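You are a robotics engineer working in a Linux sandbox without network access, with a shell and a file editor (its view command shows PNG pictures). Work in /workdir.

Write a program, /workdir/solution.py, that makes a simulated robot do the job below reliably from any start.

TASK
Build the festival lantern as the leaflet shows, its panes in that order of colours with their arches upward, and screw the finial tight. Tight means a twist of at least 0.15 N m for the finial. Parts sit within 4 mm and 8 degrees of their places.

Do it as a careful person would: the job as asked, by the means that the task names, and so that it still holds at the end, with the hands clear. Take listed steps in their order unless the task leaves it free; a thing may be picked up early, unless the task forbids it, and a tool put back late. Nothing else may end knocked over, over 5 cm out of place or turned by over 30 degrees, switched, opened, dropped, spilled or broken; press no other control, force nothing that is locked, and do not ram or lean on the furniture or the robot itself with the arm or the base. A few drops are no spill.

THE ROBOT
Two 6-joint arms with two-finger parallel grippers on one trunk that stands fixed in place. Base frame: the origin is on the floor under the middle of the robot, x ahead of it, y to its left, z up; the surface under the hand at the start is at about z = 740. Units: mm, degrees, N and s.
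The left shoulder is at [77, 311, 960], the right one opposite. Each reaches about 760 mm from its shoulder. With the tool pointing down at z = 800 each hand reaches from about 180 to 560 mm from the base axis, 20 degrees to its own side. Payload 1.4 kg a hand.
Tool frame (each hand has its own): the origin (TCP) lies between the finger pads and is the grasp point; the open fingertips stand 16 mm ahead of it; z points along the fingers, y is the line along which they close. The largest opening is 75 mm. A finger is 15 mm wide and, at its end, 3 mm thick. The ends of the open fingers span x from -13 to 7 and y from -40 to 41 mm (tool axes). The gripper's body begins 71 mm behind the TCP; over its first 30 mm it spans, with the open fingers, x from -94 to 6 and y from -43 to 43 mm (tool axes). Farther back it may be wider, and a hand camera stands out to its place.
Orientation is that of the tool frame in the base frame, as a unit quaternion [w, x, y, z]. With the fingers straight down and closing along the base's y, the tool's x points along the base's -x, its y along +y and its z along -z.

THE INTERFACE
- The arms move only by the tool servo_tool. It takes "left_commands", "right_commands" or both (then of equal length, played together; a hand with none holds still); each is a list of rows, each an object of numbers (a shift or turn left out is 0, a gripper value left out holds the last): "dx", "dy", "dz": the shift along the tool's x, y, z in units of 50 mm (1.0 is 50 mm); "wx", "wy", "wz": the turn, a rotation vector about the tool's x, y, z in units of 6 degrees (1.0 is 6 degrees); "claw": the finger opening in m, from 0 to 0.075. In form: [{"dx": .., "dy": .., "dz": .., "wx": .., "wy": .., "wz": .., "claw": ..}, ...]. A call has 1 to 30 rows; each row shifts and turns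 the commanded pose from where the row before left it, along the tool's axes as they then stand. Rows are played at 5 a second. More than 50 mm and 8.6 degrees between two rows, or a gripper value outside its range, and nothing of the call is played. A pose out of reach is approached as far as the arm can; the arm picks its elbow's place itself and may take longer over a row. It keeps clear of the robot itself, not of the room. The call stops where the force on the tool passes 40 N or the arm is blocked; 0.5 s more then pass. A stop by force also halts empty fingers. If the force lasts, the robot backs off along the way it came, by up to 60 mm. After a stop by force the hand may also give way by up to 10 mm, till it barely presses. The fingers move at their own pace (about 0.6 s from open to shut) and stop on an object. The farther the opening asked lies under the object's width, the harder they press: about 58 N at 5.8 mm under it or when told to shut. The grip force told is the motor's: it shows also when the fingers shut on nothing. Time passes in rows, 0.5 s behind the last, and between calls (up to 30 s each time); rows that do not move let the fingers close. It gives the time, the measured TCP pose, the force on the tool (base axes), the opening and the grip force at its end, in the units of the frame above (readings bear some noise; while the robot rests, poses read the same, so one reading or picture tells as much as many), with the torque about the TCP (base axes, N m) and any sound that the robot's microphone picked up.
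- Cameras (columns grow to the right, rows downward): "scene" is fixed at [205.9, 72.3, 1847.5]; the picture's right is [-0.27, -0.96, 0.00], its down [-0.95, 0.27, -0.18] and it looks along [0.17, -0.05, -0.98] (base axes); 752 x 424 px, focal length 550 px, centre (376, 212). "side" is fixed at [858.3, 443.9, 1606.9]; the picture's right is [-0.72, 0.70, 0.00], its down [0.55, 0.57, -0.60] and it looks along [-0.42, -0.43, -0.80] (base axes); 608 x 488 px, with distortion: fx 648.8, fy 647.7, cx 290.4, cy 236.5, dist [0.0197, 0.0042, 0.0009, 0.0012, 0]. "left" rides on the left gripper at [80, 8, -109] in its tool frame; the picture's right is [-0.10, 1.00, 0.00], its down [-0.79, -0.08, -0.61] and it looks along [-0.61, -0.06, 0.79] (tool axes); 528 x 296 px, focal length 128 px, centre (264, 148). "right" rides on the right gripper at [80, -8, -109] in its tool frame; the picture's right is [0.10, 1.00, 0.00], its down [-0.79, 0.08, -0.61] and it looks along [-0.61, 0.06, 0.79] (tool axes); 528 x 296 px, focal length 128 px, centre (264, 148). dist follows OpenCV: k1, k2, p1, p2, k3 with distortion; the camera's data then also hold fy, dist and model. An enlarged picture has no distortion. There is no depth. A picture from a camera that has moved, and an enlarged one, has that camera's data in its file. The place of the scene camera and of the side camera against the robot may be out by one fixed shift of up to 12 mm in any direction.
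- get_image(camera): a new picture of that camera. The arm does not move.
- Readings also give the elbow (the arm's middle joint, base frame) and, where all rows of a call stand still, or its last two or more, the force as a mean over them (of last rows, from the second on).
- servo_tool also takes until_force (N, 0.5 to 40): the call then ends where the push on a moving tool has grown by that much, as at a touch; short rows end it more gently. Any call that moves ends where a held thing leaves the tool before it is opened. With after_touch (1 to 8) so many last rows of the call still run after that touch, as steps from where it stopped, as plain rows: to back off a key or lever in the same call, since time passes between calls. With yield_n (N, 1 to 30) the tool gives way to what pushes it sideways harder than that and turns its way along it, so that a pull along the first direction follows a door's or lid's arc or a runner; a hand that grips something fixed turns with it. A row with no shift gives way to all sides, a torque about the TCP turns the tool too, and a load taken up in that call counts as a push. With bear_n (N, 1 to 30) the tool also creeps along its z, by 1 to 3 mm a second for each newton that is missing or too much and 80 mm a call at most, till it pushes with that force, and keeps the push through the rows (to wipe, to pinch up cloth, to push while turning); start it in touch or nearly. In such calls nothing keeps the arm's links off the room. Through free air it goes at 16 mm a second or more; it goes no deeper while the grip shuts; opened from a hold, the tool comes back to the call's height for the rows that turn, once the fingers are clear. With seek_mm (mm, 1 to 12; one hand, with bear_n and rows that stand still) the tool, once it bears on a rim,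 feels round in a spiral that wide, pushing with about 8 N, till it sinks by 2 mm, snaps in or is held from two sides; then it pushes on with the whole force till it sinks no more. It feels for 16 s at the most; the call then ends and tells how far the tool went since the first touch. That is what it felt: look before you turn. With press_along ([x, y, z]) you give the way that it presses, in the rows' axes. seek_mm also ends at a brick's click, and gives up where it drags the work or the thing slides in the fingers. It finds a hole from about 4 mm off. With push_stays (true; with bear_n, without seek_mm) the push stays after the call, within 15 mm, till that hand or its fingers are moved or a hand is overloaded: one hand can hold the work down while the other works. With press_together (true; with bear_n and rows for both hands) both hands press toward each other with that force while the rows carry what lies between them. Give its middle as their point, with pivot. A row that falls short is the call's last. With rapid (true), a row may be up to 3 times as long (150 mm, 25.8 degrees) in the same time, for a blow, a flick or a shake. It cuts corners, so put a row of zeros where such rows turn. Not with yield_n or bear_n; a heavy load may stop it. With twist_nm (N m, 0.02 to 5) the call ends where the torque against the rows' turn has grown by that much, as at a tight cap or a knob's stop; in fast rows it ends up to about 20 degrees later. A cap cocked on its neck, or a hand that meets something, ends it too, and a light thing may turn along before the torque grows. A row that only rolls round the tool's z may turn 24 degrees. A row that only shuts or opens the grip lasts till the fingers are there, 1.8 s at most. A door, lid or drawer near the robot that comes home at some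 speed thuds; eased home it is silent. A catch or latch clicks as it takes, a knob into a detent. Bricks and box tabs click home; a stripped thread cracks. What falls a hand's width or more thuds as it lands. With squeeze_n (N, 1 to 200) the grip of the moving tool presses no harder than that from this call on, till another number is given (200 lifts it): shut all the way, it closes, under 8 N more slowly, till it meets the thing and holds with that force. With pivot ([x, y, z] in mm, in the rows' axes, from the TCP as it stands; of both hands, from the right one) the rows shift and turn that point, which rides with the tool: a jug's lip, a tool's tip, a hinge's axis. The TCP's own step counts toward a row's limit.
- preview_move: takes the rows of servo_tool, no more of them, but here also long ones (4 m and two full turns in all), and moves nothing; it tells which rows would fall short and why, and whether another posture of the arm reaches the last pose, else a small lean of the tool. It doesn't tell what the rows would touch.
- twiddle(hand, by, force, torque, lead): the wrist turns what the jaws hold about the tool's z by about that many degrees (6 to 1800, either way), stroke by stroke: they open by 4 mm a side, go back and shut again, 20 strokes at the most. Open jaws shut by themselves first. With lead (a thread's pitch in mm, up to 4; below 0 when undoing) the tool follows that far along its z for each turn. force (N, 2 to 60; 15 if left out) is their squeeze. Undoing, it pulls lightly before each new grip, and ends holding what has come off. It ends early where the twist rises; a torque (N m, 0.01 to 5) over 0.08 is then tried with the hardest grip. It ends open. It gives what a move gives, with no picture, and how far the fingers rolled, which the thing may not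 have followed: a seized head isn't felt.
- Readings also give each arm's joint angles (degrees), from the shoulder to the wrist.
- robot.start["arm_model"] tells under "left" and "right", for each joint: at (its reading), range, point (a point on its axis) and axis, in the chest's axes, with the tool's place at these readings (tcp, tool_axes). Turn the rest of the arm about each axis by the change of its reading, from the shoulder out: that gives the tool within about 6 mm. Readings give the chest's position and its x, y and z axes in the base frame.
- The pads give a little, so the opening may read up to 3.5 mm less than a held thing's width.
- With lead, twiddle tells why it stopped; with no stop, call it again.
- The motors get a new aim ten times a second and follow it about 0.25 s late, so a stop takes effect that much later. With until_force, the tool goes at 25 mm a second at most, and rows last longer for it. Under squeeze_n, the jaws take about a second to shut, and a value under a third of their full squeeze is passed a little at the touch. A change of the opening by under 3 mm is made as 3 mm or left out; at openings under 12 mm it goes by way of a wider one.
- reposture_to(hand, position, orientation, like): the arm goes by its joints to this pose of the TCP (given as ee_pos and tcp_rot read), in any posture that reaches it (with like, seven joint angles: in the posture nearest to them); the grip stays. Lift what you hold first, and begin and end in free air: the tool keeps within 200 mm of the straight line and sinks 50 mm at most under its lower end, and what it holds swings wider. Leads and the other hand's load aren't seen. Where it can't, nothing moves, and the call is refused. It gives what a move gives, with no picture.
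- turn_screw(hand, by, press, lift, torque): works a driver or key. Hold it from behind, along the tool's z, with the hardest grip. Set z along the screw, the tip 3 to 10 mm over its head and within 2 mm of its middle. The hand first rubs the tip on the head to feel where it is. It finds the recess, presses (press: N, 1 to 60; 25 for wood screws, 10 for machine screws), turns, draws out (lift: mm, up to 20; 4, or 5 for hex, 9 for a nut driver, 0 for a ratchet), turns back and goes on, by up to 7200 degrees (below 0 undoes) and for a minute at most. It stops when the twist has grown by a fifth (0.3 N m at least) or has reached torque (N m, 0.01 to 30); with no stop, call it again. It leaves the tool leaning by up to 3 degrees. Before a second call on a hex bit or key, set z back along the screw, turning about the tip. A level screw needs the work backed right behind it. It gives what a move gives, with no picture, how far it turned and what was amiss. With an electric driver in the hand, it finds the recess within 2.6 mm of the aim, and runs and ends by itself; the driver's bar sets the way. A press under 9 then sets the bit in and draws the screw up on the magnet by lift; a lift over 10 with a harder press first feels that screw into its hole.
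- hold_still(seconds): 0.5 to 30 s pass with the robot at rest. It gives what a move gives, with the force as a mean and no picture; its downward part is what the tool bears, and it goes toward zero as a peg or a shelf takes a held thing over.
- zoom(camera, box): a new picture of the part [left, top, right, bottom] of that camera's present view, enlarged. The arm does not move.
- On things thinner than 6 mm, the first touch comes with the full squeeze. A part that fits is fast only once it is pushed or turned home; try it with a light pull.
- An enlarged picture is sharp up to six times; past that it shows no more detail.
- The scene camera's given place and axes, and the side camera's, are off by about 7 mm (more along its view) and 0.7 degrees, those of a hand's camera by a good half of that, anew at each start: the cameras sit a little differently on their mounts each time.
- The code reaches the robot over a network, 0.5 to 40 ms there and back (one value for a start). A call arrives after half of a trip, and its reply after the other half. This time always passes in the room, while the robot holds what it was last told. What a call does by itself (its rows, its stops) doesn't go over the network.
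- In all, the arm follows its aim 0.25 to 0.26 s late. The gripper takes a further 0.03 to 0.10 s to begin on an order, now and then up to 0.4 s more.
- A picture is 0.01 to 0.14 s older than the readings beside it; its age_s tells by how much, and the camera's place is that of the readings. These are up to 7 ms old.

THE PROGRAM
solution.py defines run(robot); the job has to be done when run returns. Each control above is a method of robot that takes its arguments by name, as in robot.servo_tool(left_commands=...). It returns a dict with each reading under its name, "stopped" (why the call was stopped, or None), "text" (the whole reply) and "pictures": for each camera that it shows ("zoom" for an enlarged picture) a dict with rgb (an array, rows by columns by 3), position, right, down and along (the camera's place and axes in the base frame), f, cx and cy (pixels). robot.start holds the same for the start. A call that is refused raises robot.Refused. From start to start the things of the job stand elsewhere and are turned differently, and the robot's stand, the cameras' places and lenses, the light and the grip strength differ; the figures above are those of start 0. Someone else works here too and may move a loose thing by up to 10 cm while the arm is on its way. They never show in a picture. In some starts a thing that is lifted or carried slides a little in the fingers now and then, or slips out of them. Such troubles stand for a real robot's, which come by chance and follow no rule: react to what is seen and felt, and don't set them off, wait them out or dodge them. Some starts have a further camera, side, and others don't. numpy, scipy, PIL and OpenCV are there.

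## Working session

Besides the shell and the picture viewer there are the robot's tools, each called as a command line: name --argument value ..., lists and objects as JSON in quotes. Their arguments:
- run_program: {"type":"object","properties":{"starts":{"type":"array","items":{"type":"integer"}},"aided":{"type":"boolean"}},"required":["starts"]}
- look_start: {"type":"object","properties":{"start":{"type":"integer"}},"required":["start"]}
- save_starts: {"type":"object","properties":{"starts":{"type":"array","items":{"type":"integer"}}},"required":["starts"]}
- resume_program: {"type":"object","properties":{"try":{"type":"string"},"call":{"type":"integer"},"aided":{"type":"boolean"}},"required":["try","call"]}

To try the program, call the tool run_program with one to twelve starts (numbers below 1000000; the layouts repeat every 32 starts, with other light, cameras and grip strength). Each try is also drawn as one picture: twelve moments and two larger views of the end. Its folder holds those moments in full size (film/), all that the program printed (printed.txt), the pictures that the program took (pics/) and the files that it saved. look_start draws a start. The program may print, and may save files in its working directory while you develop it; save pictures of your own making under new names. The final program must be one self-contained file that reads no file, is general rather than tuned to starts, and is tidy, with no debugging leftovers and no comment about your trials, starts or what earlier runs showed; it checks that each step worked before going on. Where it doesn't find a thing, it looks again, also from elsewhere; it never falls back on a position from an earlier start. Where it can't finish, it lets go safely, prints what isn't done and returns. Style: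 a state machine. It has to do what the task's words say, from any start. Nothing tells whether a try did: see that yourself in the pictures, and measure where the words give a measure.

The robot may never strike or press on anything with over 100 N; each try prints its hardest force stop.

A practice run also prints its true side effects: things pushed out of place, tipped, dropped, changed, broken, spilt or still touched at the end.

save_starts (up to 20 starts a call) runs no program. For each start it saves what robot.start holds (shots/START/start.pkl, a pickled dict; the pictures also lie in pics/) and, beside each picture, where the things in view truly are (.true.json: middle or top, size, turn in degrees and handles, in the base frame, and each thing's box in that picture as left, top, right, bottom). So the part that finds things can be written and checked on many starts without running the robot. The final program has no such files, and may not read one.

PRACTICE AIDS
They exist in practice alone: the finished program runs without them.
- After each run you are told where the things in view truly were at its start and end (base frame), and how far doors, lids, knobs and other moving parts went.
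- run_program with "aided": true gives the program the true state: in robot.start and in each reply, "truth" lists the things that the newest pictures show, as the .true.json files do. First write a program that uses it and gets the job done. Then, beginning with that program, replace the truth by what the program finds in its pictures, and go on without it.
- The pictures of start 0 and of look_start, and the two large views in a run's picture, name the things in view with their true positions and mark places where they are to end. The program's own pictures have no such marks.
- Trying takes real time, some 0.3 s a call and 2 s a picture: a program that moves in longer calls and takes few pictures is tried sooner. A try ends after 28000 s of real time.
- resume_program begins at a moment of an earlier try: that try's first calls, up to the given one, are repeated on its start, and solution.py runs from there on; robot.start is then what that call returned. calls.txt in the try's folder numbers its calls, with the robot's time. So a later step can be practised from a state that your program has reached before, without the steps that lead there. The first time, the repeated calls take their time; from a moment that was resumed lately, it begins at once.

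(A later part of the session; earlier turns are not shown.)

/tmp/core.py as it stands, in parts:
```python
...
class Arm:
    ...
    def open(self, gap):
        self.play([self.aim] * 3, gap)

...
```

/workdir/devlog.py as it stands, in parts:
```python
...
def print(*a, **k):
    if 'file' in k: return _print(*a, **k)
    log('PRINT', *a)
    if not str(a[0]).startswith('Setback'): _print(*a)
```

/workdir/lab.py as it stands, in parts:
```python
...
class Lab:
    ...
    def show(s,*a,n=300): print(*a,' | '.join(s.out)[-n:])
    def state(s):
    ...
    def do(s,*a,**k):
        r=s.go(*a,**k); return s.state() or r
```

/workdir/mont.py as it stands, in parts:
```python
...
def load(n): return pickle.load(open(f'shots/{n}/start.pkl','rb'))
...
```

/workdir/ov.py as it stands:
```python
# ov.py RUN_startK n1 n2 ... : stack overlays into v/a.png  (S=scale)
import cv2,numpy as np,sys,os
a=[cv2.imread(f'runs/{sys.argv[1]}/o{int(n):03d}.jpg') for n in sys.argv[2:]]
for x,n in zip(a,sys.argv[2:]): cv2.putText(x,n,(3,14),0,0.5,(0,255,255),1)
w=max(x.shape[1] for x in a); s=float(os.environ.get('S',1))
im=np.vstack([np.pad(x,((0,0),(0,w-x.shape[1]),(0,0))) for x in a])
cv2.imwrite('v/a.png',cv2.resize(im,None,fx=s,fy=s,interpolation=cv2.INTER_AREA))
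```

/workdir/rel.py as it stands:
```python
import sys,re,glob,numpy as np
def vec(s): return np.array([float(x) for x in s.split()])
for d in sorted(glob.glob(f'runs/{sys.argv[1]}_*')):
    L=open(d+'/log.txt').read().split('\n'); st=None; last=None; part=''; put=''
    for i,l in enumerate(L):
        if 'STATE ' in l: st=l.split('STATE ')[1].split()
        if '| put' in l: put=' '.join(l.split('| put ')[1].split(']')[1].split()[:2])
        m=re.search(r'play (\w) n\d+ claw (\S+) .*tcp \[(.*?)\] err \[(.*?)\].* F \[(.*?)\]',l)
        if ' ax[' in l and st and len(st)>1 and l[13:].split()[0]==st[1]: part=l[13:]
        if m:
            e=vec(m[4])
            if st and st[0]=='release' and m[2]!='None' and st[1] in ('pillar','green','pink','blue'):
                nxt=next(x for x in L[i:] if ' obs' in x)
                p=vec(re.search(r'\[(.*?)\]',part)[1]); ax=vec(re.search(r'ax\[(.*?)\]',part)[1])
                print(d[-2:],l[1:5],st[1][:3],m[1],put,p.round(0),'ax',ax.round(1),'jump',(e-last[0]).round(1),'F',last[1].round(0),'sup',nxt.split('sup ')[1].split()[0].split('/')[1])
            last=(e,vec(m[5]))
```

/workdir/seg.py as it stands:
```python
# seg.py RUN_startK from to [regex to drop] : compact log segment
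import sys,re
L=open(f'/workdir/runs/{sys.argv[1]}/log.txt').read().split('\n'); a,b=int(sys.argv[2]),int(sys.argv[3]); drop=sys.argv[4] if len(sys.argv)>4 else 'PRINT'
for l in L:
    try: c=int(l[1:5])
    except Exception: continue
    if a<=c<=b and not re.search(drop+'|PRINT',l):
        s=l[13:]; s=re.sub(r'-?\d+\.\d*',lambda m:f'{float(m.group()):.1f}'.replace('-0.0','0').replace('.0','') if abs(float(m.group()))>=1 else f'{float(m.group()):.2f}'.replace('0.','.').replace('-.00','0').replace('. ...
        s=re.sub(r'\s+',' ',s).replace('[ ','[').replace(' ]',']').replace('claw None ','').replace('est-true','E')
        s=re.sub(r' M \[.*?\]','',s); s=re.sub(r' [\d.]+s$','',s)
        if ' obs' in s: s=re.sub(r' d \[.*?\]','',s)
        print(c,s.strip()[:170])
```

```bash
cd /workdir && cat x1.py | cut -c1-200 | head -70; cat a016b.py | cut -c1-200 | head -30; python3 a016b.py 2>&1 | tail -45 | cut -c1-170
```

```text
def tru(job,c):
    t=_TRUTH[0]; t=t['things'] if isinstance(t,dict) else t
    x=min([x for x in t if 'pillar' in x['name']],key=lambda x:norm(x['centre']-job.O-c)); return x['centre']-job.O-c,x['yaw'],x['tilt']
def experiment(job):
    job.survey(); rng=np.random.default_rng(int(abs(job.robot.start['left_ee_pos'][0]*10))); D=[]; job.height=-1.5
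    def do():
        job.choose(); job.plan(); job.fetch(); job.carry(); job.fit(); job.check()
    if rng.random()<.6:
        try:
            while job.steps[1].part is None: do()
        except Setback as e: log('SETBACK',e); return
    job.steps=job.steps[2:8]
    for n in range(6):
        try: do()
        except Setback as e:
            log('SETBACK',e); D.append(dict(p='fetch',bad=str(e))); job.room.parts.remove(job.part); a=job.take.arm; a.load=None; a.open(30); a.glide(shifted(a.tool.T,40*UP)); job.step.part=job.part; 
        part,arm=job.part,job.put.arm; seat=lambda:job.step.spot(job.room.base).T; d=tru(job,carry(seat(),part.middle))
        D.append(dict(p='first',post=d))
        if norm(d[0])>4: job.room.parts.remove(part); continue
        hold=inverse(pose(seat()[:3,3]))@job.put.tool; part.attach(None); part.T=seat()
        tool=lambda yaw,h:pose(seat()[:3,3]+h*UP)@spun(yaw)@hold
        look=lambda:job.observe(arm,part.centre-20*UP,55,{part:part.doubt(.6,1.2)},wobble=2)
        yaw=0; arm.glide(tool(yaw,0)); look()
        for c in range(22):
            r=dict(p='ABCD'[rng.integers(4)],g=int(rng.integers(2)),n=n,side=arm.side); D.append(r)
            try:
                arm.glide(tool(yaw,0))
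                if r['g']: arm.play([arm.aim]*8,0,squeeze_n=4)
                arm.shut(30); r['gap']=arm.gap
                if abs(arm.gap-14)>2: raise Setback('missed')
                part.T=seat(); part.attach(arm.tool); part.steady=False; held=part.T; T0=arm.tool.T; new=rng.uniform(-7,7)
                at=lambda h:pose(seat()[:3,3]+h*UP)@spun(new-yaw)@pose(-seat()[:3,3])@T0
                arm.glide(at(6),4,False); arm.glide(at(-8 if r['p']=='C' else -2),3,False); yaw=new
                if n==1 and c==21:
                    down=[float(x) for x in -UP@arm.read[:3,:3]]; arm.play([arm.aim]*25,bear_n=28,press_along=down); log('PUSHED',arm.force); arm.glide(at(5),3,False); log('PULLED',arm.force); look();
                if r['p'] in 'BD': arm.play([arm.aim]*4,0,squeeze_n=2)
                if r['p']=='D':
                    A=arm.aim; arm.play([shifted(A,polar(1.5*(1-k/8),100*k,-k/8)) for k in range(9)])
                look(); r.update(pre=tru(job,part.centre),W=part.world.copy(),B=job.room.base.T.copy(),F=arm.force,seat=seat()); part.attach(None)
                arm.open(30); look(); part.T=seat(); part.steady=True
                r.update(post=tru(job,part.centre),kick=to_step(inverse(r['B'])@job.room.base.T)[[0,1,5]])
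                if norm(r['post'][0])>4: raise Setback('thrown')
            except Setback as e:
                r['bad']=str(e); log('SETBACK',e); part.attach(None); job.room.parts.remove(part); arm.open(30); break
        arm.glide(shifted(arm.tool.T,job.put.back)); _pickle.dump(D,open('rel.pkl','wb'))
        if part in job.room.parts: part.attach(job.room.base)
        if norm(job.room.base.T[:2,3])>25: break
    _pickle.dump(D,open('rel.pkl','wb'))
import pickle, numpy as np, collections
np.set_printoptions(precision=1, suppress=True, linewidth=200)
for s in (1,7):
    D=pickle.load(open(f'runs/016_start{s}/rel.pkl','rb'))
    for r in D:
        if 'post' not in r: continue
        pre=r.get('pre')
        W=r.get('W'); 
        t=np.degrees(W[:2,2]) if W is not None else None
        print(s,r['p'][0],r.get('n'),r.get('g'),'pre',*(pre or ()),'vis',t, (W[:3,3]-r['seat'][:3,3]) if W is not None else '','post',*r['post'],'F',r.get('F'),'!' if r.get('bad') else '')
1 f None None pre vis None  post [-0.6  0.6 -0. ] -115.0 0 F None 
1 C 4 0 pre [-2.5  2.1  0.1] -115.0 5 vis [-1.2  2. ] [ 6.9 -5.5  0.9] post [ 85.9  35.2 -62. ] -118.0 90 F [-2.6  1.6  9.9] !
1 f None None pre vis None  post [0.2 0.4 0. ] -117.0 0 F None 
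1 D 5 1 pre [0.4 0.9 0.6] -107.0 2 vis [ 1.5 -0.6] [ 0.3 -0.  -0.6] post [1.  0.3 0. ] -107.0 0 F [0.  1.4 3.2] 
1 C 5 0 pre [0.4 0.2 0.8] -118.0 0 vis [ 0.4 -0.1] [ 0.  -0.1 -0.8] post [ 0.1 -0.   0. ] -118.0 0 F [-1.3  0.8 14.4] 
1 A 5 0 pre [0.8 0.2 0.7] -111.0 0 vis [-0.3  0.1] [ 0.  -0.  -0.7] post [0.5 0.1 0. ] -111.0 0 F [-1.2  1.5  3.4] 
1 A 5 0 pre [0.3 0.5 0.4] -116.0 1 vis [-1.   0.1] [ 0.1  0.4 -0.4] post [ 0.6 -0.1  0. ] -117.0 0 F [-0.3  0.3  3.4] 
1 B 5 0 pre [0.7 0.7 0.8] -105.0 1 vis [ 0.6 -0.7] [ 0.3  0.2 -0.8] post [0.5 0.2 0. ] -105.0 0 F [-0.7 -0.3  2.5] 
1 A 5 1 pre [0.3 0.7 0.4] -106.0 0 vis [-0.3  0.2] [ 0.4  0.4 -0.4] post [0.4 0.1 0. ] -106.0 0 F [-0.6 -1.1  6. ] 
1 D 5 1 pre [-1.4  2.2  1.4] -115.0 3 vis [0.4 0.7] [ 3.3 -2.8 -0.4] post [ 0.2 -0.2  0. ] -117.0 0 F [ 0.5 -0.2  3.6] 
1 A 5 1 pre [-0.2  0.8  1. ] -112.0 0 vis [0.1 0.2] [ 0.1 -0.4 -1. ] post [0.2 0.5 0. ] -112.0 0 F [ 0.6 -0.6  4. ] 
1 B 5 1 pre [-0.1  0.6  0.7] -110.0 2 vis [ 1.2 -0.7] [ 0.2 -0.3 -0.7] post [ 63.5 -16.4 -38. ] 157.0 83 F [-0.3 -0.2  4. ] !
7 f None None pre vis None  post [-0.2  0.1 -0. ] -134.0 0 F None 
7 B 1 0 pre [0.4 0.3 0.1] -130.0 1 vis [-0.4  0.9] [ 0.7  0.  -0.1] post [-0.2  1.1 -0. ] -130.0 0 F [-1.6 -0.3  1.7] 
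7 D 1 1 pre [0.2 0.3 0.1] -130.0 2 vis [0.9 0.9] [ 0.7  0.1 -0.1] post [-7.4 -6.9  5. ] -107.0 13 F [-1.5 -0.2  2.1] !
7 f None None pre vis None  post [-0.1  0.3 -0.1] -111.0 0 F None 
7 B 2 0 pre [-0.   0.8 -0. ] -112.0 1 vis [-0.1  0.6] [-0.2 -0.1 -0. ] post [-0.2  0.2 -0.1] -112.0 0 F [-0.7  0.   0.7] 
7 D 2 1 pre [ 0.4 -0.   0. ] -103.0 2 vis [0.1 0.6] [ 0.2  0.5 -0.1] post [-0.2  0.1 -0.1] -103.0 0 F [ 1.2 -0.3  1.3] 
7 D 2 0 pre [-0.2  0.1  0.1] -106.0 1 vis [-0.1  0.9] [ 0.   0.3 -0.2] post [-0.   0.6 -0.1] -104.0 0 F [-1.5 -0.9  1.5] 
7 B 2 0 pre [ 0.  -0.1  0. ] -111.0 0 vis [-0.4  0.4] [ 0.3  0.2 -0.1] post [-0.   0.3 -0.1] -111.0 0 F [-0.5  0.1  1.5] 
7 D 2 1 pre [-0.1  0.2  0.2] -105.0 2 vis [0.6 0.5] [ 0.4  0.7 -0.3] post [-45.9  -1.9 -40.1] -94.0 99 F [-0.3 -0.5  0.6] !
7 f None None pre vis None  post [0.9 0.2 0. ] -122.0 0 F None 
7 B 3 0 pre [1.1 0.2 0.1] -123.0 1 vis [0.7 0.2] [ 0.2 -0.1 -0.1] post [1.  0.3 0. ] -123.0 0 F [-1.6  1.4  1.6] 
7 A 3 1 pre [1.1 0.2 0.2] -118.0 0 vis [-0.6  0.1] [ 0.3 -0.  -0.2] post [0.9 0.4 0. ] -118.0 0 F [-0.4 -0.5  4.4] 
7 B 3 0 pre [1.3 0.4 0.2] -121.0 2 vis [ 1.2 -0.8] [ 0.4 -0.4 -0.1] post [0.8 0.3 0. ] -121.0 0 F [ 1.4 -0.7  2.2] 
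7 A 3 0 pre [1.6 0.8 0.1] -119.0 1 vis [-0.1  0.8] [ 0.4 -0.2 -0.1] post [0.8 0.3 0. ] -119.0 0 F [-1.1  1.4  2.1] 
7 B 3 0 pre [1.2 0.5 0.8] -138.0 2 vis [ 1.7 -0.1] [-0.  -0.1  0.2] post [0.7 1.2 0. ] -138.0 0 F [-1.5  0.8  1.1] 
7 B 3 0 pre [0.3 1.  0.5] -135.0 1 vis [ 0.9 -0.7] [ 0.6 -0.2 -0.4] post [-0.7 -1.3  0. ] 162.0 1 F [-1.2  1.3  1.2] 
7 f None None pre vis None  post [ 0.1  0.1 -0.1] -116.0 0 F None 
7 A 4 1 pre [ 1.  -0.3  0.1] -115.0 0 vis [-0.4  0.4] [ 0.5 -0.1 -0.2] post [ 1.2  0.1 -0.1] -115.0 0 F [0.2 0.2 4. ] 
7 A 4 0 pre [0.8 0.4 0. ] -111.0 1 vis [-0.1  0.9] [ 0.4 -0.1 -0.1] post [ 0.   0.1 -0.1] -111.0 0 F [0.2 0.3 1.8] 
7 B 4 0 pre [0.7 0.4 0.1] -115.0 2 vis [ 1.1 -0.5] [ 0.3  0.1 -0.1] post [-0.  -0.  -0.1] -115.0 0 F [-0.1  0.3  1. ] 
7 B 4 1 pre [0.7 0.7 0.3] -113.0 0 vis [-0.   0.6] [ 0.3 -0.2 -0.3] post [ 1.  -0.  -0.1] -113.0 0 F [-0.8  0.2  1.1] 
7 B 4 0 pre [0.6 0.2 0.2] -110.0 1 vis [ 0.7 -0. ] [ 0.8 -0.2 -0.2] post [ 0.9  0.  -0.1] -110.0 0 F [-0.3 -0.7  1.7] 
7 D 4 0 pre [0.4 0.6 0.1] -118.0 2 vis [ 1.1 -0.5] [ 0.4 -0.1 -0.2] post [  0.4 -38.2 -40.1] -127.0 99 F [-0.4  0.7  1.7] !
7 f None None pre vis None  post [ 0.4 -0.  -0. ] -127.0 0 F None 
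7 D 5 0 pre [0.9 1.  0.3] -127.0 2 vis [ 0.8 -0.9] [ 0.8 -0.1 -0.3] post [ 0.4  0.1 -0. ] -127.0 0 F [-0.9  1.3  2.1] 
7 A 5 1 pre [0.4 0.1 0.3] -125.0 0 vis [-0.8 -0.1] [ 0.7  0.1 -0.3] post [ 0.3  0.1 -0. ] -125.0 0 F [0.3 0.4 1.6] 
7 C 5 0 pre [0.3 0.4 0.2] -126.0 1 vis [ 0.3 -0.3] [ 0.7 -0.  -0.2] post [ 0.3  0.1 -0. ] -126.0 0 F [-4.5  2.4 11.8] 
7 A 5 1 pre [1.2 0.  0.4] -130.0 0 vis [-0.4 -0. ] [ 0.6  0.2 -0.4] post [ 1.3  0.2 -0. ] -130.0 0 F [-1.8  0.   2.4] 
7 A 5 0 pre [0.6 0.6 0.3] -132.0 0 vis [-0.6  0.2] [ 0.4  0.3 -0.3] post [ 0.5  1.2 -0. ] -132.0 0 F [-0.6 -0.3  0. ] 
7 B 5 1 pre [0.4 0.1 0.3] -135.0 0 vis [-0.7  0.1] [ 0.7 -0.  -0.3] post [ 1.5  0.2 -0. ] -135.0 0 F [ 0.1 -0.5  0.4] 
7 C 5 0 pre [0.9 0.4 0.5] -123.0 0 vis [-0.6 -0.2] [ 0.9 -0.  -0.5] post [ 1.1  0.2 -0. ] -123.0 0 F [-4.1  2.3 10.7] 
7 B 5 0 pre [1.  0.5 0.2] -131.0 1 vis [-0.1  0.5] [ 0.3  0.2 -0.2] post [ 0.2  1.2 -0. ] -131.0 0 F [-1.6 -0.1  1. ] 
7 D 5 1 pre [1.2 0.6 0.3] -135.0 1 vis [ 0.6 -0.7] [ 0.6  0.1 -0.3] post [-2.4 -4.1  2. ] -126.0 6 F [-0.2  0.4  0.9] !
```

```bash
cd /workdir
python3 - <<'E'
import pickle,numpy as np
for run,ns in (('034_start43',(133,134,135,136)),('034_start32',(53,57,58,59))):
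    O=pickle.load(open(f'runs/{run}/obs.pkl','rb'))
    for o in O:
        if o['n'] in ns:
            t=o['truth']; t=t['things'] if isinstance(t,dict) else t
            c0=[x for x in t if 'holder' in x['name']][0]['centre']
            print(run[-2:],o['n'],[(x['name'][-3:],(np.array(x['centre'])-c0).round(1).tolist(),x['tilt'],x['yaw']) for x in t if np.hypot(*(np.array(x['centre'])-c0)[:2])<75 and 'pillar' in x['name']])
print(t[0])
E
```

```text
43 133 [('lar', [58.0, -34.0, 45.0], 0, -120.0), ('lar', [58.0, 32.0, 45.0], 0, -120.0), ('lar', [1.0, 65.0, 45.0], 0, -120.0), ('lar', [0.0, -67.0, 45.0], 0, -130.0), ('lar', [-57.0, -34.0, 45.0], 0, -130.0), ('lar', [-57.0, 32.0, 45.0], 0, -130.0)]
43 134 [('lar', [58.0, -34.0, 45.0], 0, -120.0), ('lar', [58.0, 32.0, 45.0], 0, -120.0), ('lar', [1.0, 65.0, 45.0], 0, -120.0), ('lar', [0.0, -67.0, 45.0], 0, -130.0), ('lar', [-57.0, -34.0, 45.0], 0, -130.0), ('lar', [-57.0, 32.0, 45.0], 0, -130.0)]
43 135 [('lar', [58.0, -34.0, 45.0], 0, -120.0), ('lar', [58.0, 32.0, 45.0], 0, -120.0), ('lar', [1.0, 65.0, 45.0], 0, -120.0), ('lar', [0.0, -67.0, 45.0], 0, -130.0), ('lar', [-57.0, -34.0, 45.0], 0, -130.0), ('lar', [-57.0, 32.0, 45.0], 0, -130.0)]
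43 136 [('lar', [58.0, -30.0, 45.0], 0, -132.0), ('lar', [35.0, 10.0, 7.0], 79, 57.0), ('lar', [3.0, -66.0, 45.0], 0, -144.0)]
32 53 [('lar', [58.0, -32.0, 45.0], 1, -120.0)]
32 57 [('lar', [59.0, -32.0, 46.0], 1, -120.0)]
32 58 [('lar', [58.0, -33.0, 45.0], 1, -120.0)]
32 59 [('lar', [58.0, -33.0, 45.0], 1, -120.0)]
{'name': 'lantern pillar', 'centre': [523.0, -63.0, 818.0], 'size': [15.0, 15.0, 106.0], 'yaw': -120.0, 'tilt': 1, 'foot_top_z': [765.0, 871.0]}
```

```bash
cd /workdir && sed -i 's/np.hypot(x\[.centre.\]\[0\]-465,x\[.centre.\]\[1\]-20)/np.hypot(x["centre"][0]-s.c[0],x["centre"][1]-s.c[1])/; s/x\[.centre.\]\[1\]-20,x\[.centre.\]\[0\]-465/x["centre"][1]-s.c[1],x["centre"][0]-s.c[0]/' lab.py && cat > x5.py <<'E'

def run(robot):
    L=Lab(robot); L.c=(515,20); L.state()
    p0=np.array(robot.start['left_ee_pos']) if 'left_ee_pos' in robot.start else 0
    bad=L.do(3,claw=50,tag='open')
    print('jump',np.round(np.array(L.last['left_ee_pos'])-p0,1)); L.show(n=500)
E
cat lab.py x5.py > solution.py; sed -n 500,506p runs/034_start43/calls.txt
```

```text
500 478.6 s zoom
501 480.5 s servo_tool
502 480.5 s get_image
503 480.5 s zoom
504 480.5 s zoom
505 482.5 s servo_tool
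506 484.0 s servo_tool
```

resume_program --try "034_start43" --call 504 --aided true

```text
start 43: the program ran to its end; ended at 482 s after 3 calls; force stops 0; side effects: lantern pillar0 is still touched; lantern pillar1 does not stay where it was left; picture: runs/035_start43/film.png
truly, at the start (base frame, mm): lantern pillar middle [415.0, 165.0, 802.0], turned -90.0 degrees; lantern pane middle [415.0, 292.0, 792.0], turned -90.0 degrees; lantern pillar middle [490.0, 165.0, 802.0], turned -90.0 degrees; lantern pane middle [490.0, 372.0, 792.0], turned -90.0 degrees; lantern pillar middle [565.0, 165.0, 802.0], turned -90.0 degrees; lantern pane middle [490.0, 292.0, 792.0], turned -90.0 degrees; lantern pillar middle [415.0, 220.0, 802.0], turned -90.0 degrees; lantern pane middle [565.0, 372.0, 792.0], turned -90.0 degrees; lantern pillar middle [490.0, 220.0, 802.0], turned -90.0 degrees; lantern pane middle [565.0, 292.0, 792.0], turned -90.0 degrees; lantern pillar middle [565.0, 220.0, 802.0], turned -90.0 degrees; lantern pane middle [415.0, 372.0, 792.0], turned -90.0 degrees; candle holder middle [304.0, -38.0, 754.0], turned -35.0 degrees; battery candle middle [385.0, -404.0, 771.0], turned 54.0 degrees; roof ring middle [569.0, -205.0, 755.0], turned -70.0 degrees; lantern dome middle [622.0, -410.0, 791.0], turned 9.0 degrees
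truly, at the end (base frame, mm): lantern pillar middle [572.0, -11.0, 819.0], turned -123.0 degrees; lantern pane middle [539.0, -28.0, 808.0], turned -149.0 degrees; lantern pillar middle [583.0, 57.0, 823.0], turned -118.0 degrees; lantern pane middle [490.0, 372.0, 792.0], turned -90.0 degrees; lantern pillar middle [506.0, 149.0, 756.0], turned -87.0 degrees; lantern pane middle [490.0, 292.0, 792.0], turned -90.0 degrees; lantern pillar middle [512.0, -46.0, 818.0], turned -172.0 degrees; lantern pane middle [565.0, 372.0, 792.0], turned -90.0 degrees; lantern pillar middle [379.0, -55.0, 757.0], turned 118.0 degrees; lantern pane middle [565.0, 292.0, 792.0], turned -90.0 degrees; lantern pillar middle [459.0, 120.0, 757.0], turned -70.0 degrees; lantern pane middle [415.0, 372.0, 792.0], turned -90.0 degrees; candle holder middle [511.0, 20.0, 773.0], turned 116.0 degrees; battery candle middle [511.0, 20.0, 799.0], turned 121.0 degrees; roof ring middle [569.0, -205.0, 755.0], turned -70.0 degrees; lantern dome middle [622.0, -410.0, 791.0], turned 9.0 degrees
jump [1.6 0.4 1. ]
[-130,0 -130,0 -120,0 -120,0 -120,0 -130,0 ane-150,0 der118,0 dle118,0] | open50.2(-1,1,-0)z77.5 heard: thud | [-172,1 -123,4 -118,18 ane-149,3 der116,0 dle121,0]
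```

```bash
cd /workdir && cat > x5.py <<'E'

def run(robot):
    L=Lab(robot); L.c=(515,20); L.state(); L.out=[]
    IN=np.array([-.5,.866,0]); SIDE=np.array([.866,.5,0]); Z=np.array([0,0,1.])
    if V==2: L.do(3,claw=47.6,tag='o47.6:')
    if V==3: L.do(3,move=-2*SIDE,tag='side-2:') or L.do(3,claw=50,tag='open')
    if V==4: L.do(3,move=2*SIDE,tag='side+2:') or L.do(3,claw=50,tag='open')
    if V==5: L.do(3,move=7*IN,tag='in:') or L.do(3,move=7*IN,tag='in:') or L.do(3,claw=50,tag='open')
    L.show(n=700)
E
v(){ (echo "V=$1"; cat lab.py x5.py) > solution.py; }; v 2; echo 'cd /workdir; (echo "V=$1"; cat lab.py $2) > solution.py' > v.sh; chmod +x v.sh
```

```text
(no output)
```

resume_program --try "034_start43" --call 504 --aided true

```text
start 43: the program ran to its end; ended at 482 s after 3 calls; force stops 0; side effects: lantern pillar0 is still touched; lantern pane0 is still touched; lantern pillar3 is still touched; picture: runs/036_start43/film.png
truly, at the start (base frame, mm): lantern pillar middle [415.0, 165.0, 802.0], turned -90.0 degrees; lantern pane middle [415.0, 292.0, 792.0], turned -90.0 degrees; lantern pillar middle [490.0, 165.0, 802.0], turned -90.0 degrees; lantern pane middle [490.0, 372.0, 792.0], turned -90.0 degrees; lantern pillar middle [565.0, 165.0, 802.0], turned -90.0 degrees; lantern pane middle [490.0, 292.0, 792.0], turned -90.0 degrees; lantern pillar middle [415.0, 220.0, 802.0], turned -90.0 degrees; lantern pane middle [565.0, 372.0, 792.0], turned -90.0 degrees; lantern pillar middle [490.0, 220.0, 802.0], turned -90.0 degrees; lantern pane middle [565.0, 292.0, 792.0], turned -90.0 degrees; lantern pillar middle [565.0, 220.0, 802.0], turned -90.0 degrees; lantern pane middle [415.0, 372.0, 792.0], turned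 -90.0 degrees; candle holder middle [304.0, -38.0, 754.0], turned -35.0 degrees; battery candle middle [385.0, -404.0, 771.0], turned 54.0 degrees; roof ring middle [569.0, -205.0, 755.0], turned -70.0 degrees; lantern dome middle [622.0, -410.0, 791.0], turned 9.0 degrees
truly, at the end (base frame, mm): lantern pillar middle [573.0, -13.0, 818.0], turned -120.0 degrees; lantern pane middle [544.0, -30.0, 818.0], turned -150.0 degrees; lantern pillar middle [573.0, 53.0, 818.0], turned -120.0 degrees; lantern pane middle [490.0, 372.0, 792.0], turned -90.0 degrees; lantern pillar middle [516.0, 86.0, 818.0], turned -120.0 degrees; lantern pane middle [490.0, 292.0, 792.0], turned -90.0 degrees; lantern pillar middle [515.0, -46.0, 818.0], turned -130.0 degrees; lantern pane middle [565.0, 372.0, 792.0], turned -90.0 degrees; lantern pillar middle [458.0, -13.0, 818.0], turned -130.0 degrees; lantern pane middle [565.0, 292.0, 792.0], turned -90.0 degrees; lantern pillar middle [458.0, 53.0, 818.0], turned -130.0 degrees; lantern pane middle [415.0, 372.0, 792.0], turned -90.0 degrees; candle holder middle [515.0, 21.0, 773.0], turned 118.0 degrees; battery candle middle [514.0, 21.0, 799.0], turned 118.0 degrees; roof ring middle [569.0, -205.0, 755.0], turned -70.0 degrees; lantern dome middle [622.0, -410.0, 791.0], turned 9.0 degrees
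o47.6:46.2(0,-1,1)z76.4
```

```bash
/workdir/v.sh 5 x5.py
```

```text
(no output)
```

resume_program --try "034_start43" --call 504 --aided true

```text
start 43: the program ran to its end; ended at 484 s after 7 calls; force stops 0; side effects: none; picture: runs/037_start43/film.png
truly, at the start (base frame, mm): lantern pillar middle [415.0, 165.0, 802.0], turned -90.0 degrees; lantern pane middle [415.0, 292.0, 792.0], turned -90.0 degrees; lantern pillar middle [490.0, 165.0, 802.0], turned -90.0 degrees; lantern pane middle [490.0, 372.0, 792.0], turned -90.0 degrees; lantern pillar middle [565.0, 165.0, 802.0], turned -90.0 degrees; lantern pane middle [490.0, 292.0, 792.0], turned -90.0 degrees; lantern pillar middle [415.0, 220.0, 802.0], turned -90.0 degrees; lantern pane middle [565.0, 372.0, 792.0], turned -90.0 degrees; lantern pillar middle [490.0, 220.0, 802.0], turned -90.0 degrees; lantern pane middle [565.0, 292.0, 792.0], turned -90.0 degrees; lantern pillar middle [565.0, 220.0, 802.0], turned -90.0 degrees; lantern pane middle [415.0, 372.0, 792.0], turned -90.0 degrees; candle holder middle [304.0, -38.0, 754.0], turned -35.0 degrees; battery candle middle [385.0, -404.0, 771.0], turned 54.0 degrees; roof ring middle [569.0, -205.0, 755.0], turned -70.0 degrees; lantern dome middle [622.0, -410.0, 791.0], turned 9.0 degrees
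truly, at the end (base frame, mm): lantern pillar middle [573.0, -13.0, 818.0], turned -120.0 degrees; lantern pane middle [544.0, -31.0, 808.0], turned -150.0 degrees; lantern pillar middle [573.0, 53.0, 818.0], turned -120.0 degrees; lantern pane middle [490.0, 372.0, 792.0], turned -90.0 degrees; lantern pillar middle [516.0, 86.0, 818.0], turned -120.0 degrees; lantern pane middle [490.0, 292.0, 792.0], turned -90.0 degrees; lantern pillar middle [515.0, -46.0, 818.0], turned -130.0 degrees; lantern pane middle [565.0, 372.0, 792.0], turned -90.0 degrees; lantern pillar middle [458.0, -13.0, 818.0], turned -130.0 degrees; lantern pane middle [565.0, 292.0, 792.0], turned -90.0 degrees; lantern pillar middle [458.0, 53.0, 818.0], turned -130.0 degrees; lantern pane middle [415.0, 372.0, 792.0], turned -90.0 degrees; candle holder middle [515.0, 21.0, 773.0], turned 118.0 degrees; battery candle middle [514.0, 21.0, 799.0], turned 118.0 degrees; roof ring middle [569.0, -205.0, 755.0], turned -70.0 degrees; lantern dome middle [622.0, -410.0, 791.0], turned 9.0 degrees
in:46.2(-2,0,-0)z77.0 | [-130,0 -130,0 -120,0 -120,0 -120,0 -130,0 ane-150,2 der118,0 dle118,0] | in:46.2(2,-1,2)z77.1 | [-130,0 -130,0 -120,0 -120,0 -120,0 -130,0 ane-150,6 der118,0 dle118,0] | open50.2(-0,-1,-1)z77.4 | [-130,0 -130,0 -120,0 -120,0 -120,0 -130,0 ane-150,3 der118,0 dle118,0]
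```

```bash
cd /workdir && cat > x5.py <<'E'

def run(robot):
    L=Lab(robot); L.c=(515,20); L.state(); L.out=[]
    IN=np.array([-.5,.866,0]); SIDE=np.array([.866,.5,0]); Z=np.array([0,0,1.])
    def st(): 
        t=L.r.get_image(camera='right')['truth']; t=t['things'] if isinstance(t,dict) else t
        p=min((x for x in t if 'pane' in x['name']),key=lambda x:x['centre'][1]); L.out.append(f"{p['centre']}t{p['tilt']}")
    n,side,down={6:(3,1.5,0),7:(4,-1.5,-2)}[V]
    for k in range(n): L.go(3,move=(4.5*IN+side*SIDE/n+down*Z/n)); st()
    L.go(3,claw=50,tag='open'); st(); L.state()
    L.show(n=700)
E
./v.sh 6 x5.py
```

```text
(no output)
```

resume_program --try "034_start43" --call 504 --aided true

```text
start 43: the program ran to its end; ended at 485 s after 10 calls; force stops 0; side effects: lantern pillar0 is still touched; picture: runs/038_start43/film.png
truly, at the start (base frame, mm): lantern pillar middle [415.0, 165.0, 802.0], turned -90.0 degrees; lantern pane middle [415.0, 292.0, 792.0], turned -90.0 degrees; lantern pillar middle [490.0, 165.0, 802.0], turned -90.0 degrees; lantern pane middle [490.0, 372.0, 792.0], turned -90.0 degrees; lantern pillar middle [565.0, 165.0, 802.0], turned -90.0 degrees; lantern pane middle [490.0, 292.0, 792.0], turned -90.0 degrees; lantern pillar middle [415.0, 220.0, 802.0], turned -90.0 degrees; lantern pane middle [565.0, 372.0, 792.0], turned -90.0 degrees; lantern pillar middle [490.0, 220.0, 802.0], turned -90.0 degrees; lantern pane middle [565.0, 292.0, 792.0], turned -90.0 degrees; lantern pillar middle [565.0, 220.0, 802.0], turned -90.0 degrees; lantern pane middle [415.0, 372.0, 792.0], turned -90.0 degrees; candle holder middle [304.0, -38.0, 754.0], turned -35.0 degrees; battery candle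 middle [385.0, -404.0, 771.0], turned 54.0 degrees; roof ring middle [569.0, -205.0, 755.0], turned -70.0 degrees; lantern dome middle [622.0, -410.0, 791.0], turned 9.0 degrees
truly, at the end (base frame, mm): lantern pillar middle [571.0, -10.0, 818.0], turned -121.0 degrees; lantern pane middle [542.0, -29.0, 808.0], turned -150.0 degrees; lantern pillar middle [655.0, 10.0, 752.0], turned -142.0 degrees; lantern pane middle [490.0, 372.0, 792.0], turned -90.0 degrees; lantern pillar middle [466.0, 127.0, 757.0], turned -51.0 degrees; lantern pane middle [490.0, 292.0, 792.0], turned -90.0 degrees; lantern pillar middle [511.0, -95.0, 768.0], turned -179.0 degrees; lantern pane middle [565.0, 372.0, 792.0], turned -90.0 degrees; lantern pillar middle [449.0, 2.0, 822.0], turned -139.0 degrees; lantern pane middle [565.0, 292.0, 792.0], turned -90.0 degrees; lantern pillar middle [462.0, 63.0, 823.0], turned -85.0 degrees; lantern pane middle [415.0, 372.0, 792.0], turned -90.0 degrees; candle holder middle [512.0, 21.0, 773.0], turned 121.0 degrees; battery candle middle [513.0, 21.0, 799.0], turned 122.0 degrees; roof ring middle [569.0, -205.0, 755.0], turned -70.0 degrees; lantern dome middle [622.0, -410.0, 791.0], turned 9.0 degrees
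46.2(1,-2,0)z76.7 | [543.0, -28.0, 818.0]t1 | 46.2(-0,0,1)z75.9 | [541.0, -25.0, 818.0]t4 | 46.2(1,-2,-0)z76.7 | [540.0, -24.0, 818.0]t5 | open50.2(1,-1,-1)z75.5 | [542.0, -29.0, 808.0]t2 | [-139,19 -121,2 -85,14 ane-150,2 der121,0 dle122,0]
```

```bash
/workdir/v.sh 7 x5.py
```

```text
(no output)
```

resume_program --try "034_start43" --call 504 --aided true

```text
start 43: the program ran to its end; ended at 486 s after 12 calls; force stops 0; side effects: none; picture: runs/039_start43/film.png
truly, at the start (base frame, mm): lantern pillar middle [415.0, 165.0, 802.0], turned -90.0 degrees; lantern pane middle [415.0, 292.0, 792.0], turned -90.0 degrees; lantern pillar middle [490.0, 165.0, 802.0], turned -90.0 degrees; lantern pane middle [490.0, 372.0, 792.0], turned -90.0 degrees; lantern pillar middle [565.0, 165.0, 802.0], turned -90.0 degrees; lantern pane middle [490.0, 292.0, 792.0], turned -90.0 degrees; lantern pillar middle [415.0, 220.0, 802.0], turned -90.0 degrees; lantern pane middle [565.0, 372.0, 792.0], turned -90.0 degrees; lantern pillar middle [490.0, 220.0, 802.0], turned -90.0 degrees; lantern pane middle [565.0, 292.0, 792.0], turned -90.0 degrees; lantern pillar middle [565.0, 220.0, 802.0], turned -90.0 degrees; lantern pane middle [415.0, 372.0, 792.0], turned -90.0 degrees; candle holder middle [304.0, -38.0, 754.0], turned -35.0 degrees; battery candle middle [385.0, -404.0, 771.0], turned 54.0 degrees; roof ring middle [569.0, -205.0, 755.0], turned -70.0 degrees; lantern dome middle [622.0, -410.0, 791.0], turned 9.0 degrees
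truly, at the end (base frame, mm): lantern pillar middle [573.0, -13.0, 818.0], turned -120.0 degrees; lantern pane middle [544.0, -31.0, 808.0], turned -150.0 degrees; lantern pillar middle [573.0, 53.0, 818.0], turned -120.0 degrees; lantern pane middle [490.0, 372.0, 792.0], turned -90.0 degrees; lantern pillar middle [516.0, 86.0, 818.0], turned -120.0 degrees; lantern pane middle [490.0, 292.0, 792.0], turned -90.0 degrees; lantern pillar middle [515.0, -46.0, 818.0], turned -129.0 degrees; lantern pane middle [565.0, 372.0, 792.0], turned -90.0 degrees; lantern pillar middle [458.0, -13.0, 818.0], turned -130.0 degrees; lantern pane middle [565.0, 292.0, 792.0], turned -90.0 degrees; lantern pillar middle [458.0, 53.0, 818.0], turned -130.0 degrees; lantern pane middle [415.0, 372.0, 792.0], turned -90.0 degrees; candle holder middle [515.0, 21.0, 773.0], turned 118.0 degrees; battery candle middle [514.0, 21.0, 799.0], turned 118.0 degrees; roof ring middle [569.0, -205.0, 755.0], turned -70.0 degrees; lantern dome middle [622.0, -410.0, 791.0], turned 9.0 degrees
46.2(1,-2,0)z76.7 | [543.0, -29.0, 818.0]t1 | 46.2(-0,0,1)z76.7 | [542.0, -27.0, 819.0]t3 | 46.2(1,-2,-0)z76.4 | [541.0, -25.0, 818.0]t5 | 46.2(2,-1,-0)z75.9 | [540.0, -23.0, 818.0]t9 | open50.2(0,0,0)z73.9 | [544.0, -31.0, 808.0]t3 | [-130,0 -129,0 -120,0 -120,0 -120,0 -130,0 ane-150,3 der118,0 dle118,0]
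```

```bash
cd /workdir && cat > x5.py <<'E'

def run(robot):
    L=Lab(robot); L.c=(515,20); L.state(); L.out=[]
    IN=np.array([-.5,.866,0]); SIDE=np.array([.866,.5,0]); Z=np.array([0,0,1.])
    def st(tag=''): 
        t=L.r.get_image(camera='right')['truth']; t=t['things'] if isinstance(t,dict) else t
        p=[x for x in t if 'pillar' in x['name']]
        L.out[-1]=tag+''.join(str(min(x['tilt'],9)) for x in p); return len(p)<6 or max(x['tilt'] for x in p)>8
    def mv(d,tag,n=1,claw=None,**k):
        R=Rotation.from_quat(np.roll(L.last['left_tcp_rot'],-1)).as_matrix(); e=R.T@np.array(d,float)/50/n
        rows=[dict(dx=e[0],dy=e[1],dz=e[2]) for _ in range(n)]+[{}]
        if claw: rows[0]['claw']=claw/1000
        L.last=robot.servo_tool(left_commands=rows,**k); L.out.append('')
        if st(tag+':'): raise StopIteration
    try:
      if V==8:
        for k in range(2):
            mv(6*SIDE,'h+6'); mv(-6*SIDE,'h0'); mv(-6*SIDE,'h-6'); mv(6*SIDE,'h0')
        mv(12*SIDE,'h+12'); mv(-12*SIDE,'h0')
        mv(18*IN-1.5*SIDE-2*Z,'in',4); mv(0*Z,'open',claw=50); mv(4*Z,'up'); mv(-16*IN,'out',12)
        for k in range(3): mv(2*SIDE,'s+',5)
        mv(-6*SIDE,'s0',15)
        for k in range(2):
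            mv(6*SIDE,'e+6'); mv(-6*SIDE,'e0'); mv(-6*SIDE,'e-6'); mv(6*SIDE,'e0')
        mv(0*Z,'wider',claw=55)
      if V==9:
        robot.servo_tool(right_commands=[dict(claw=0)]+[{}]*5)
        mv(0*Z,'open',n=2,claw=50)
    except StopIteration: pass
    L.show(n=700)
E
./v.sh 8 x5.py
```

```text
(no output)
```

resume_program --try "034_start43" --call 504 --aided true

```text
start 43: the program ran to its end; ended at 491 s after 23 calls; force stops 1, the hardest at 89 N; side effects: lantern pillar1 on the floor; lantern pillar5 on the floor; picture: runs/040_start43/film.png
truly, at the start (base frame, mm): lantern pillar middle [415.0, 165.0, 802.0], turned -90.0 degrees; lantern pane middle [415.0, 292.0, 792.0], turned -90.0 degrees; lantern pillar middle [490.0, 165.0, 802.0], turned -90.0 degrees; lantern pane middle [490.0, 372.0, 792.0], turned -90.0 degrees; lantern pillar middle [565.0, 165.0, 802.0], turned -90.0 degrees; lantern pane middle [490.0, 292.0, 792.0], turned -90.0 degrees; lantern pillar middle [415.0, 220.0, 802.0], turned -90.0 degrees; lantern pane middle [565.0, 372.0, 792.0], turned -90.0 degrees; lantern pillar middle [490.0, 220.0, 802.0], turned -90.0 degrees; lantern pane middle [565.0, 292.0, 792.0], turned -90.0 degrees; lantern pillar middle [565.0, 220.0, 802.0], turned -90.0 degrees; lantern pane middle [415.0, 372.0, 792.0], turned -90.0 degrees; candle holder middle [304.0, -38.0, 754.0], turned -35.0 degrees; battery candle middle [385.0, -404.0, 771.0], turned 54.0 degrees; roof ring middle [569.0, -205.0, 755.0], turned -70.0 degrees; lantern dome middle [622.0, -410.0, 791.0], turned 9.0 degrees
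truly, at the end (base frame, mm): lantern pillar middle [645.0, -38.0, 823.0], turned -60.0 degrees; lantern pane middle [633.0, -115.0, 798.0], turned -48.0 degrees; lantern pillar middle [576.0, -42.0, 848.0], turned -50.0 degrees; lantern pane middle [490.0, 372.0, 792.0], turned -90.0 degrees; lantern pillar middle [464.0, 136.0, 757.0], turned -11.0 degrees; lantern pane middle [490.0, 292.0, 792.0], turned -90.0 degrees; lantern pillar middle [682.0, -92.0, 818.0], turned -20.0 degrees; lantern pane middle [565.0, 372.0, 792.0], turned -90.0 degrees; lantern pillar middle [357.0, -620.0, 827.0], turned 12.0 degrees; lantern pane middle [565.0, 292.0, 792.0], turned -90.0 degrees; lantern pillar middle [365.0, 99.0, 757.0], turned 165.0 degrees; lantern pane middle [415.0, 372.0, 792.0], turned -90.0 degrees; candle holder middle [632.0, -126.0, 780.0], turned -109.0 degrees; battery candle middle [608.0, -210.0, 805.0], turned -119.0 degrees; roof ring middle [612.0, -281.0, 755.0], turned -90.0 degrees; lantern dome middle [639.0, -490.0, 787.0], turned -4.0 degrees
h+6:200000 | h0:200000 | h-6:000100 | h0:000000 | h+6:100000 | h0:000000 | h-6:200000 | h0:000000 | h+12:200000 | h0:000000 | in:439299
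```

```bash
cd /workdir; python3 seg.py 034_start41 50 135 'play|recover' | cut -c1-140 | head -48; python3 ov.py 034_start41 14 15 22 
```

```text
52 obs14 r tcp [-175.3 -8.5 25.8] sup 195/.73
52 holder [-174.3 -7.6 -.02] ax[0 0] | E [-.36 .44 -.02] tilt 0 moved [-.11 -.14 -.02 0 0 0] sup 57/.65
55 obs15 r tcp [-175.2 -8.6 25.9] sup 194/.73
55 holder [-174.3 -7.5 -.02] ax[-.01 0] | E [-.36 .48 -.01] tilt 0 moved [.01 .05 -.02 0 -.01 0] sup 59/.66
58 obs16 r tcp [-175.2 -8.7 25.9] sup 191/.71
58 holder [-174.3 -7.6 -.02] ax[-.01 0] | E [-.36 .41 -.02] tilt 0 moved [0 -.06 -.02 0 -.01 0] sup 58/.66
61 obs17 r tcp [-175.2 -8.8 25.9] sup 189/.69
61 holder [-174.3 -7.6 -.02] ax[0 0] | E [-.28 .37 -.02] tilt 0 moved [.08 -.03 -.02 0 0 0] sup 57/.64
66 obs18 r tcp [-173.4 -10.6 38.6] sup 127/.50
66 holder [-172.6 -9.3 13.1] ax[.34 .28] | E [1.4 -1.3 2] tilt 0 moved [-.09 .01 .17 -.15 .17 .01] sup 29/.24
67 SETBACK fetch the holder is not to be seen in the hand
67 STATE plan holder
67 STATE carry holder
71 obs19 l tcp [-15.8 199.2 194.5] sup 863/.82
73 obs20 l tcp [-15.8 199.2 194.5] sup 856/.82
76 obs21 r tcp [-1.6 .79 61] sup 1770/.81
76 holder [.49 .09 34.6] ax[-.59 .44] | E [-.60 -1.8 -.44] tilt 0 moved [.37 .56 -.85 .85 -.70 .01] sup 36/.25
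78 SETBACK carry the holder is not to be seen in the hand
80 STATE plan holder
80 STATE carry holder
85 obs22 l tcp [-139.8 207.6 196.1] sup 878/.87
87 obs23 l tcp [-139.8 207.5 196] sup 891/.87
90 obs24 r tcp [5 -1.7 62.7] sup 1610/.78
90 holder [4.8 -.72 36.5] ax[-.59 1.2] | E [2.7 -.57 -.55] tilt 1 moved [-.61 -.58 .18 -.93 .83 .01] sup 18/.12
92 SETBACK carry the holder is not to be seen in the hand
94 STATE plan holder
94 STATE carry holder
98 obs25 r tcp [1.5 -2.1 66.8] sup 1739/.82
98 holder [.85 -2.3 43.4] ax[1.5 7.7] | E [2 -1.2 2.3] tilt 0 moved [-1.5 -1.2 2.7 -5.8 5 .02] sup 42/.28
100 SETBACK carry the holder is not to be seen in the hand
100 STATE plan holder
100 STATE carry holder
104 obs26 r tcp [-5.2 -2 63.7] sup 1869/.82
104 holder [-3.1 -.27 41] ax[1.9 .54] | E [.14 -2.2 3] tilt 8 moved [-.42 -.02 .61 -1.4 1.3 .02] sup 28/.18
106 STATE fit holder
110 obs27 r tcp [-2.4 -1.9 48.4] sup 1790/.81
110 holder [.66 .70 22.9] ax[-2 -.73] | E [1.4 -1.4 -.09] tilt 5 moved [.17 .84 -.83 1.5 -1.1 .05] sup 48/.33
112 SETBACK fit the holder is not to be seen in the hand
114 STATE plan holder
114 STATE carry holder
118 obs28 r tcp [1.2 -4 66.2] sup 1807/.82
118 holder [1.3 -.99 41.3] ax[.53 .37] | E [1.3 -.93 1.3] tilt 3 moved [-.67 -.13 .66 -.46 .57 .05] sup 76/.50
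120 STATE fit holder
124 obs29 r tcp [1.8 -3.2 49] sup 1700/.79
124 holder [1.5 0 23.7] ax[-.83 -1.1] | E [.40 -.15 .73] tilt 2 moved [-.09 .20 -.24 .89 -.74 .04] sup 63/.42
130 obs30 r tcp [2.1 -3.2 48.7] sup 1643/.79
130 holder [1.4 -.63 23.2] ax[-.29 -.13] | E [.30 -.65 .18] tilt 1 moved [-.08 .02 -.12 .11 -.08 .01] sup 65/.45
```

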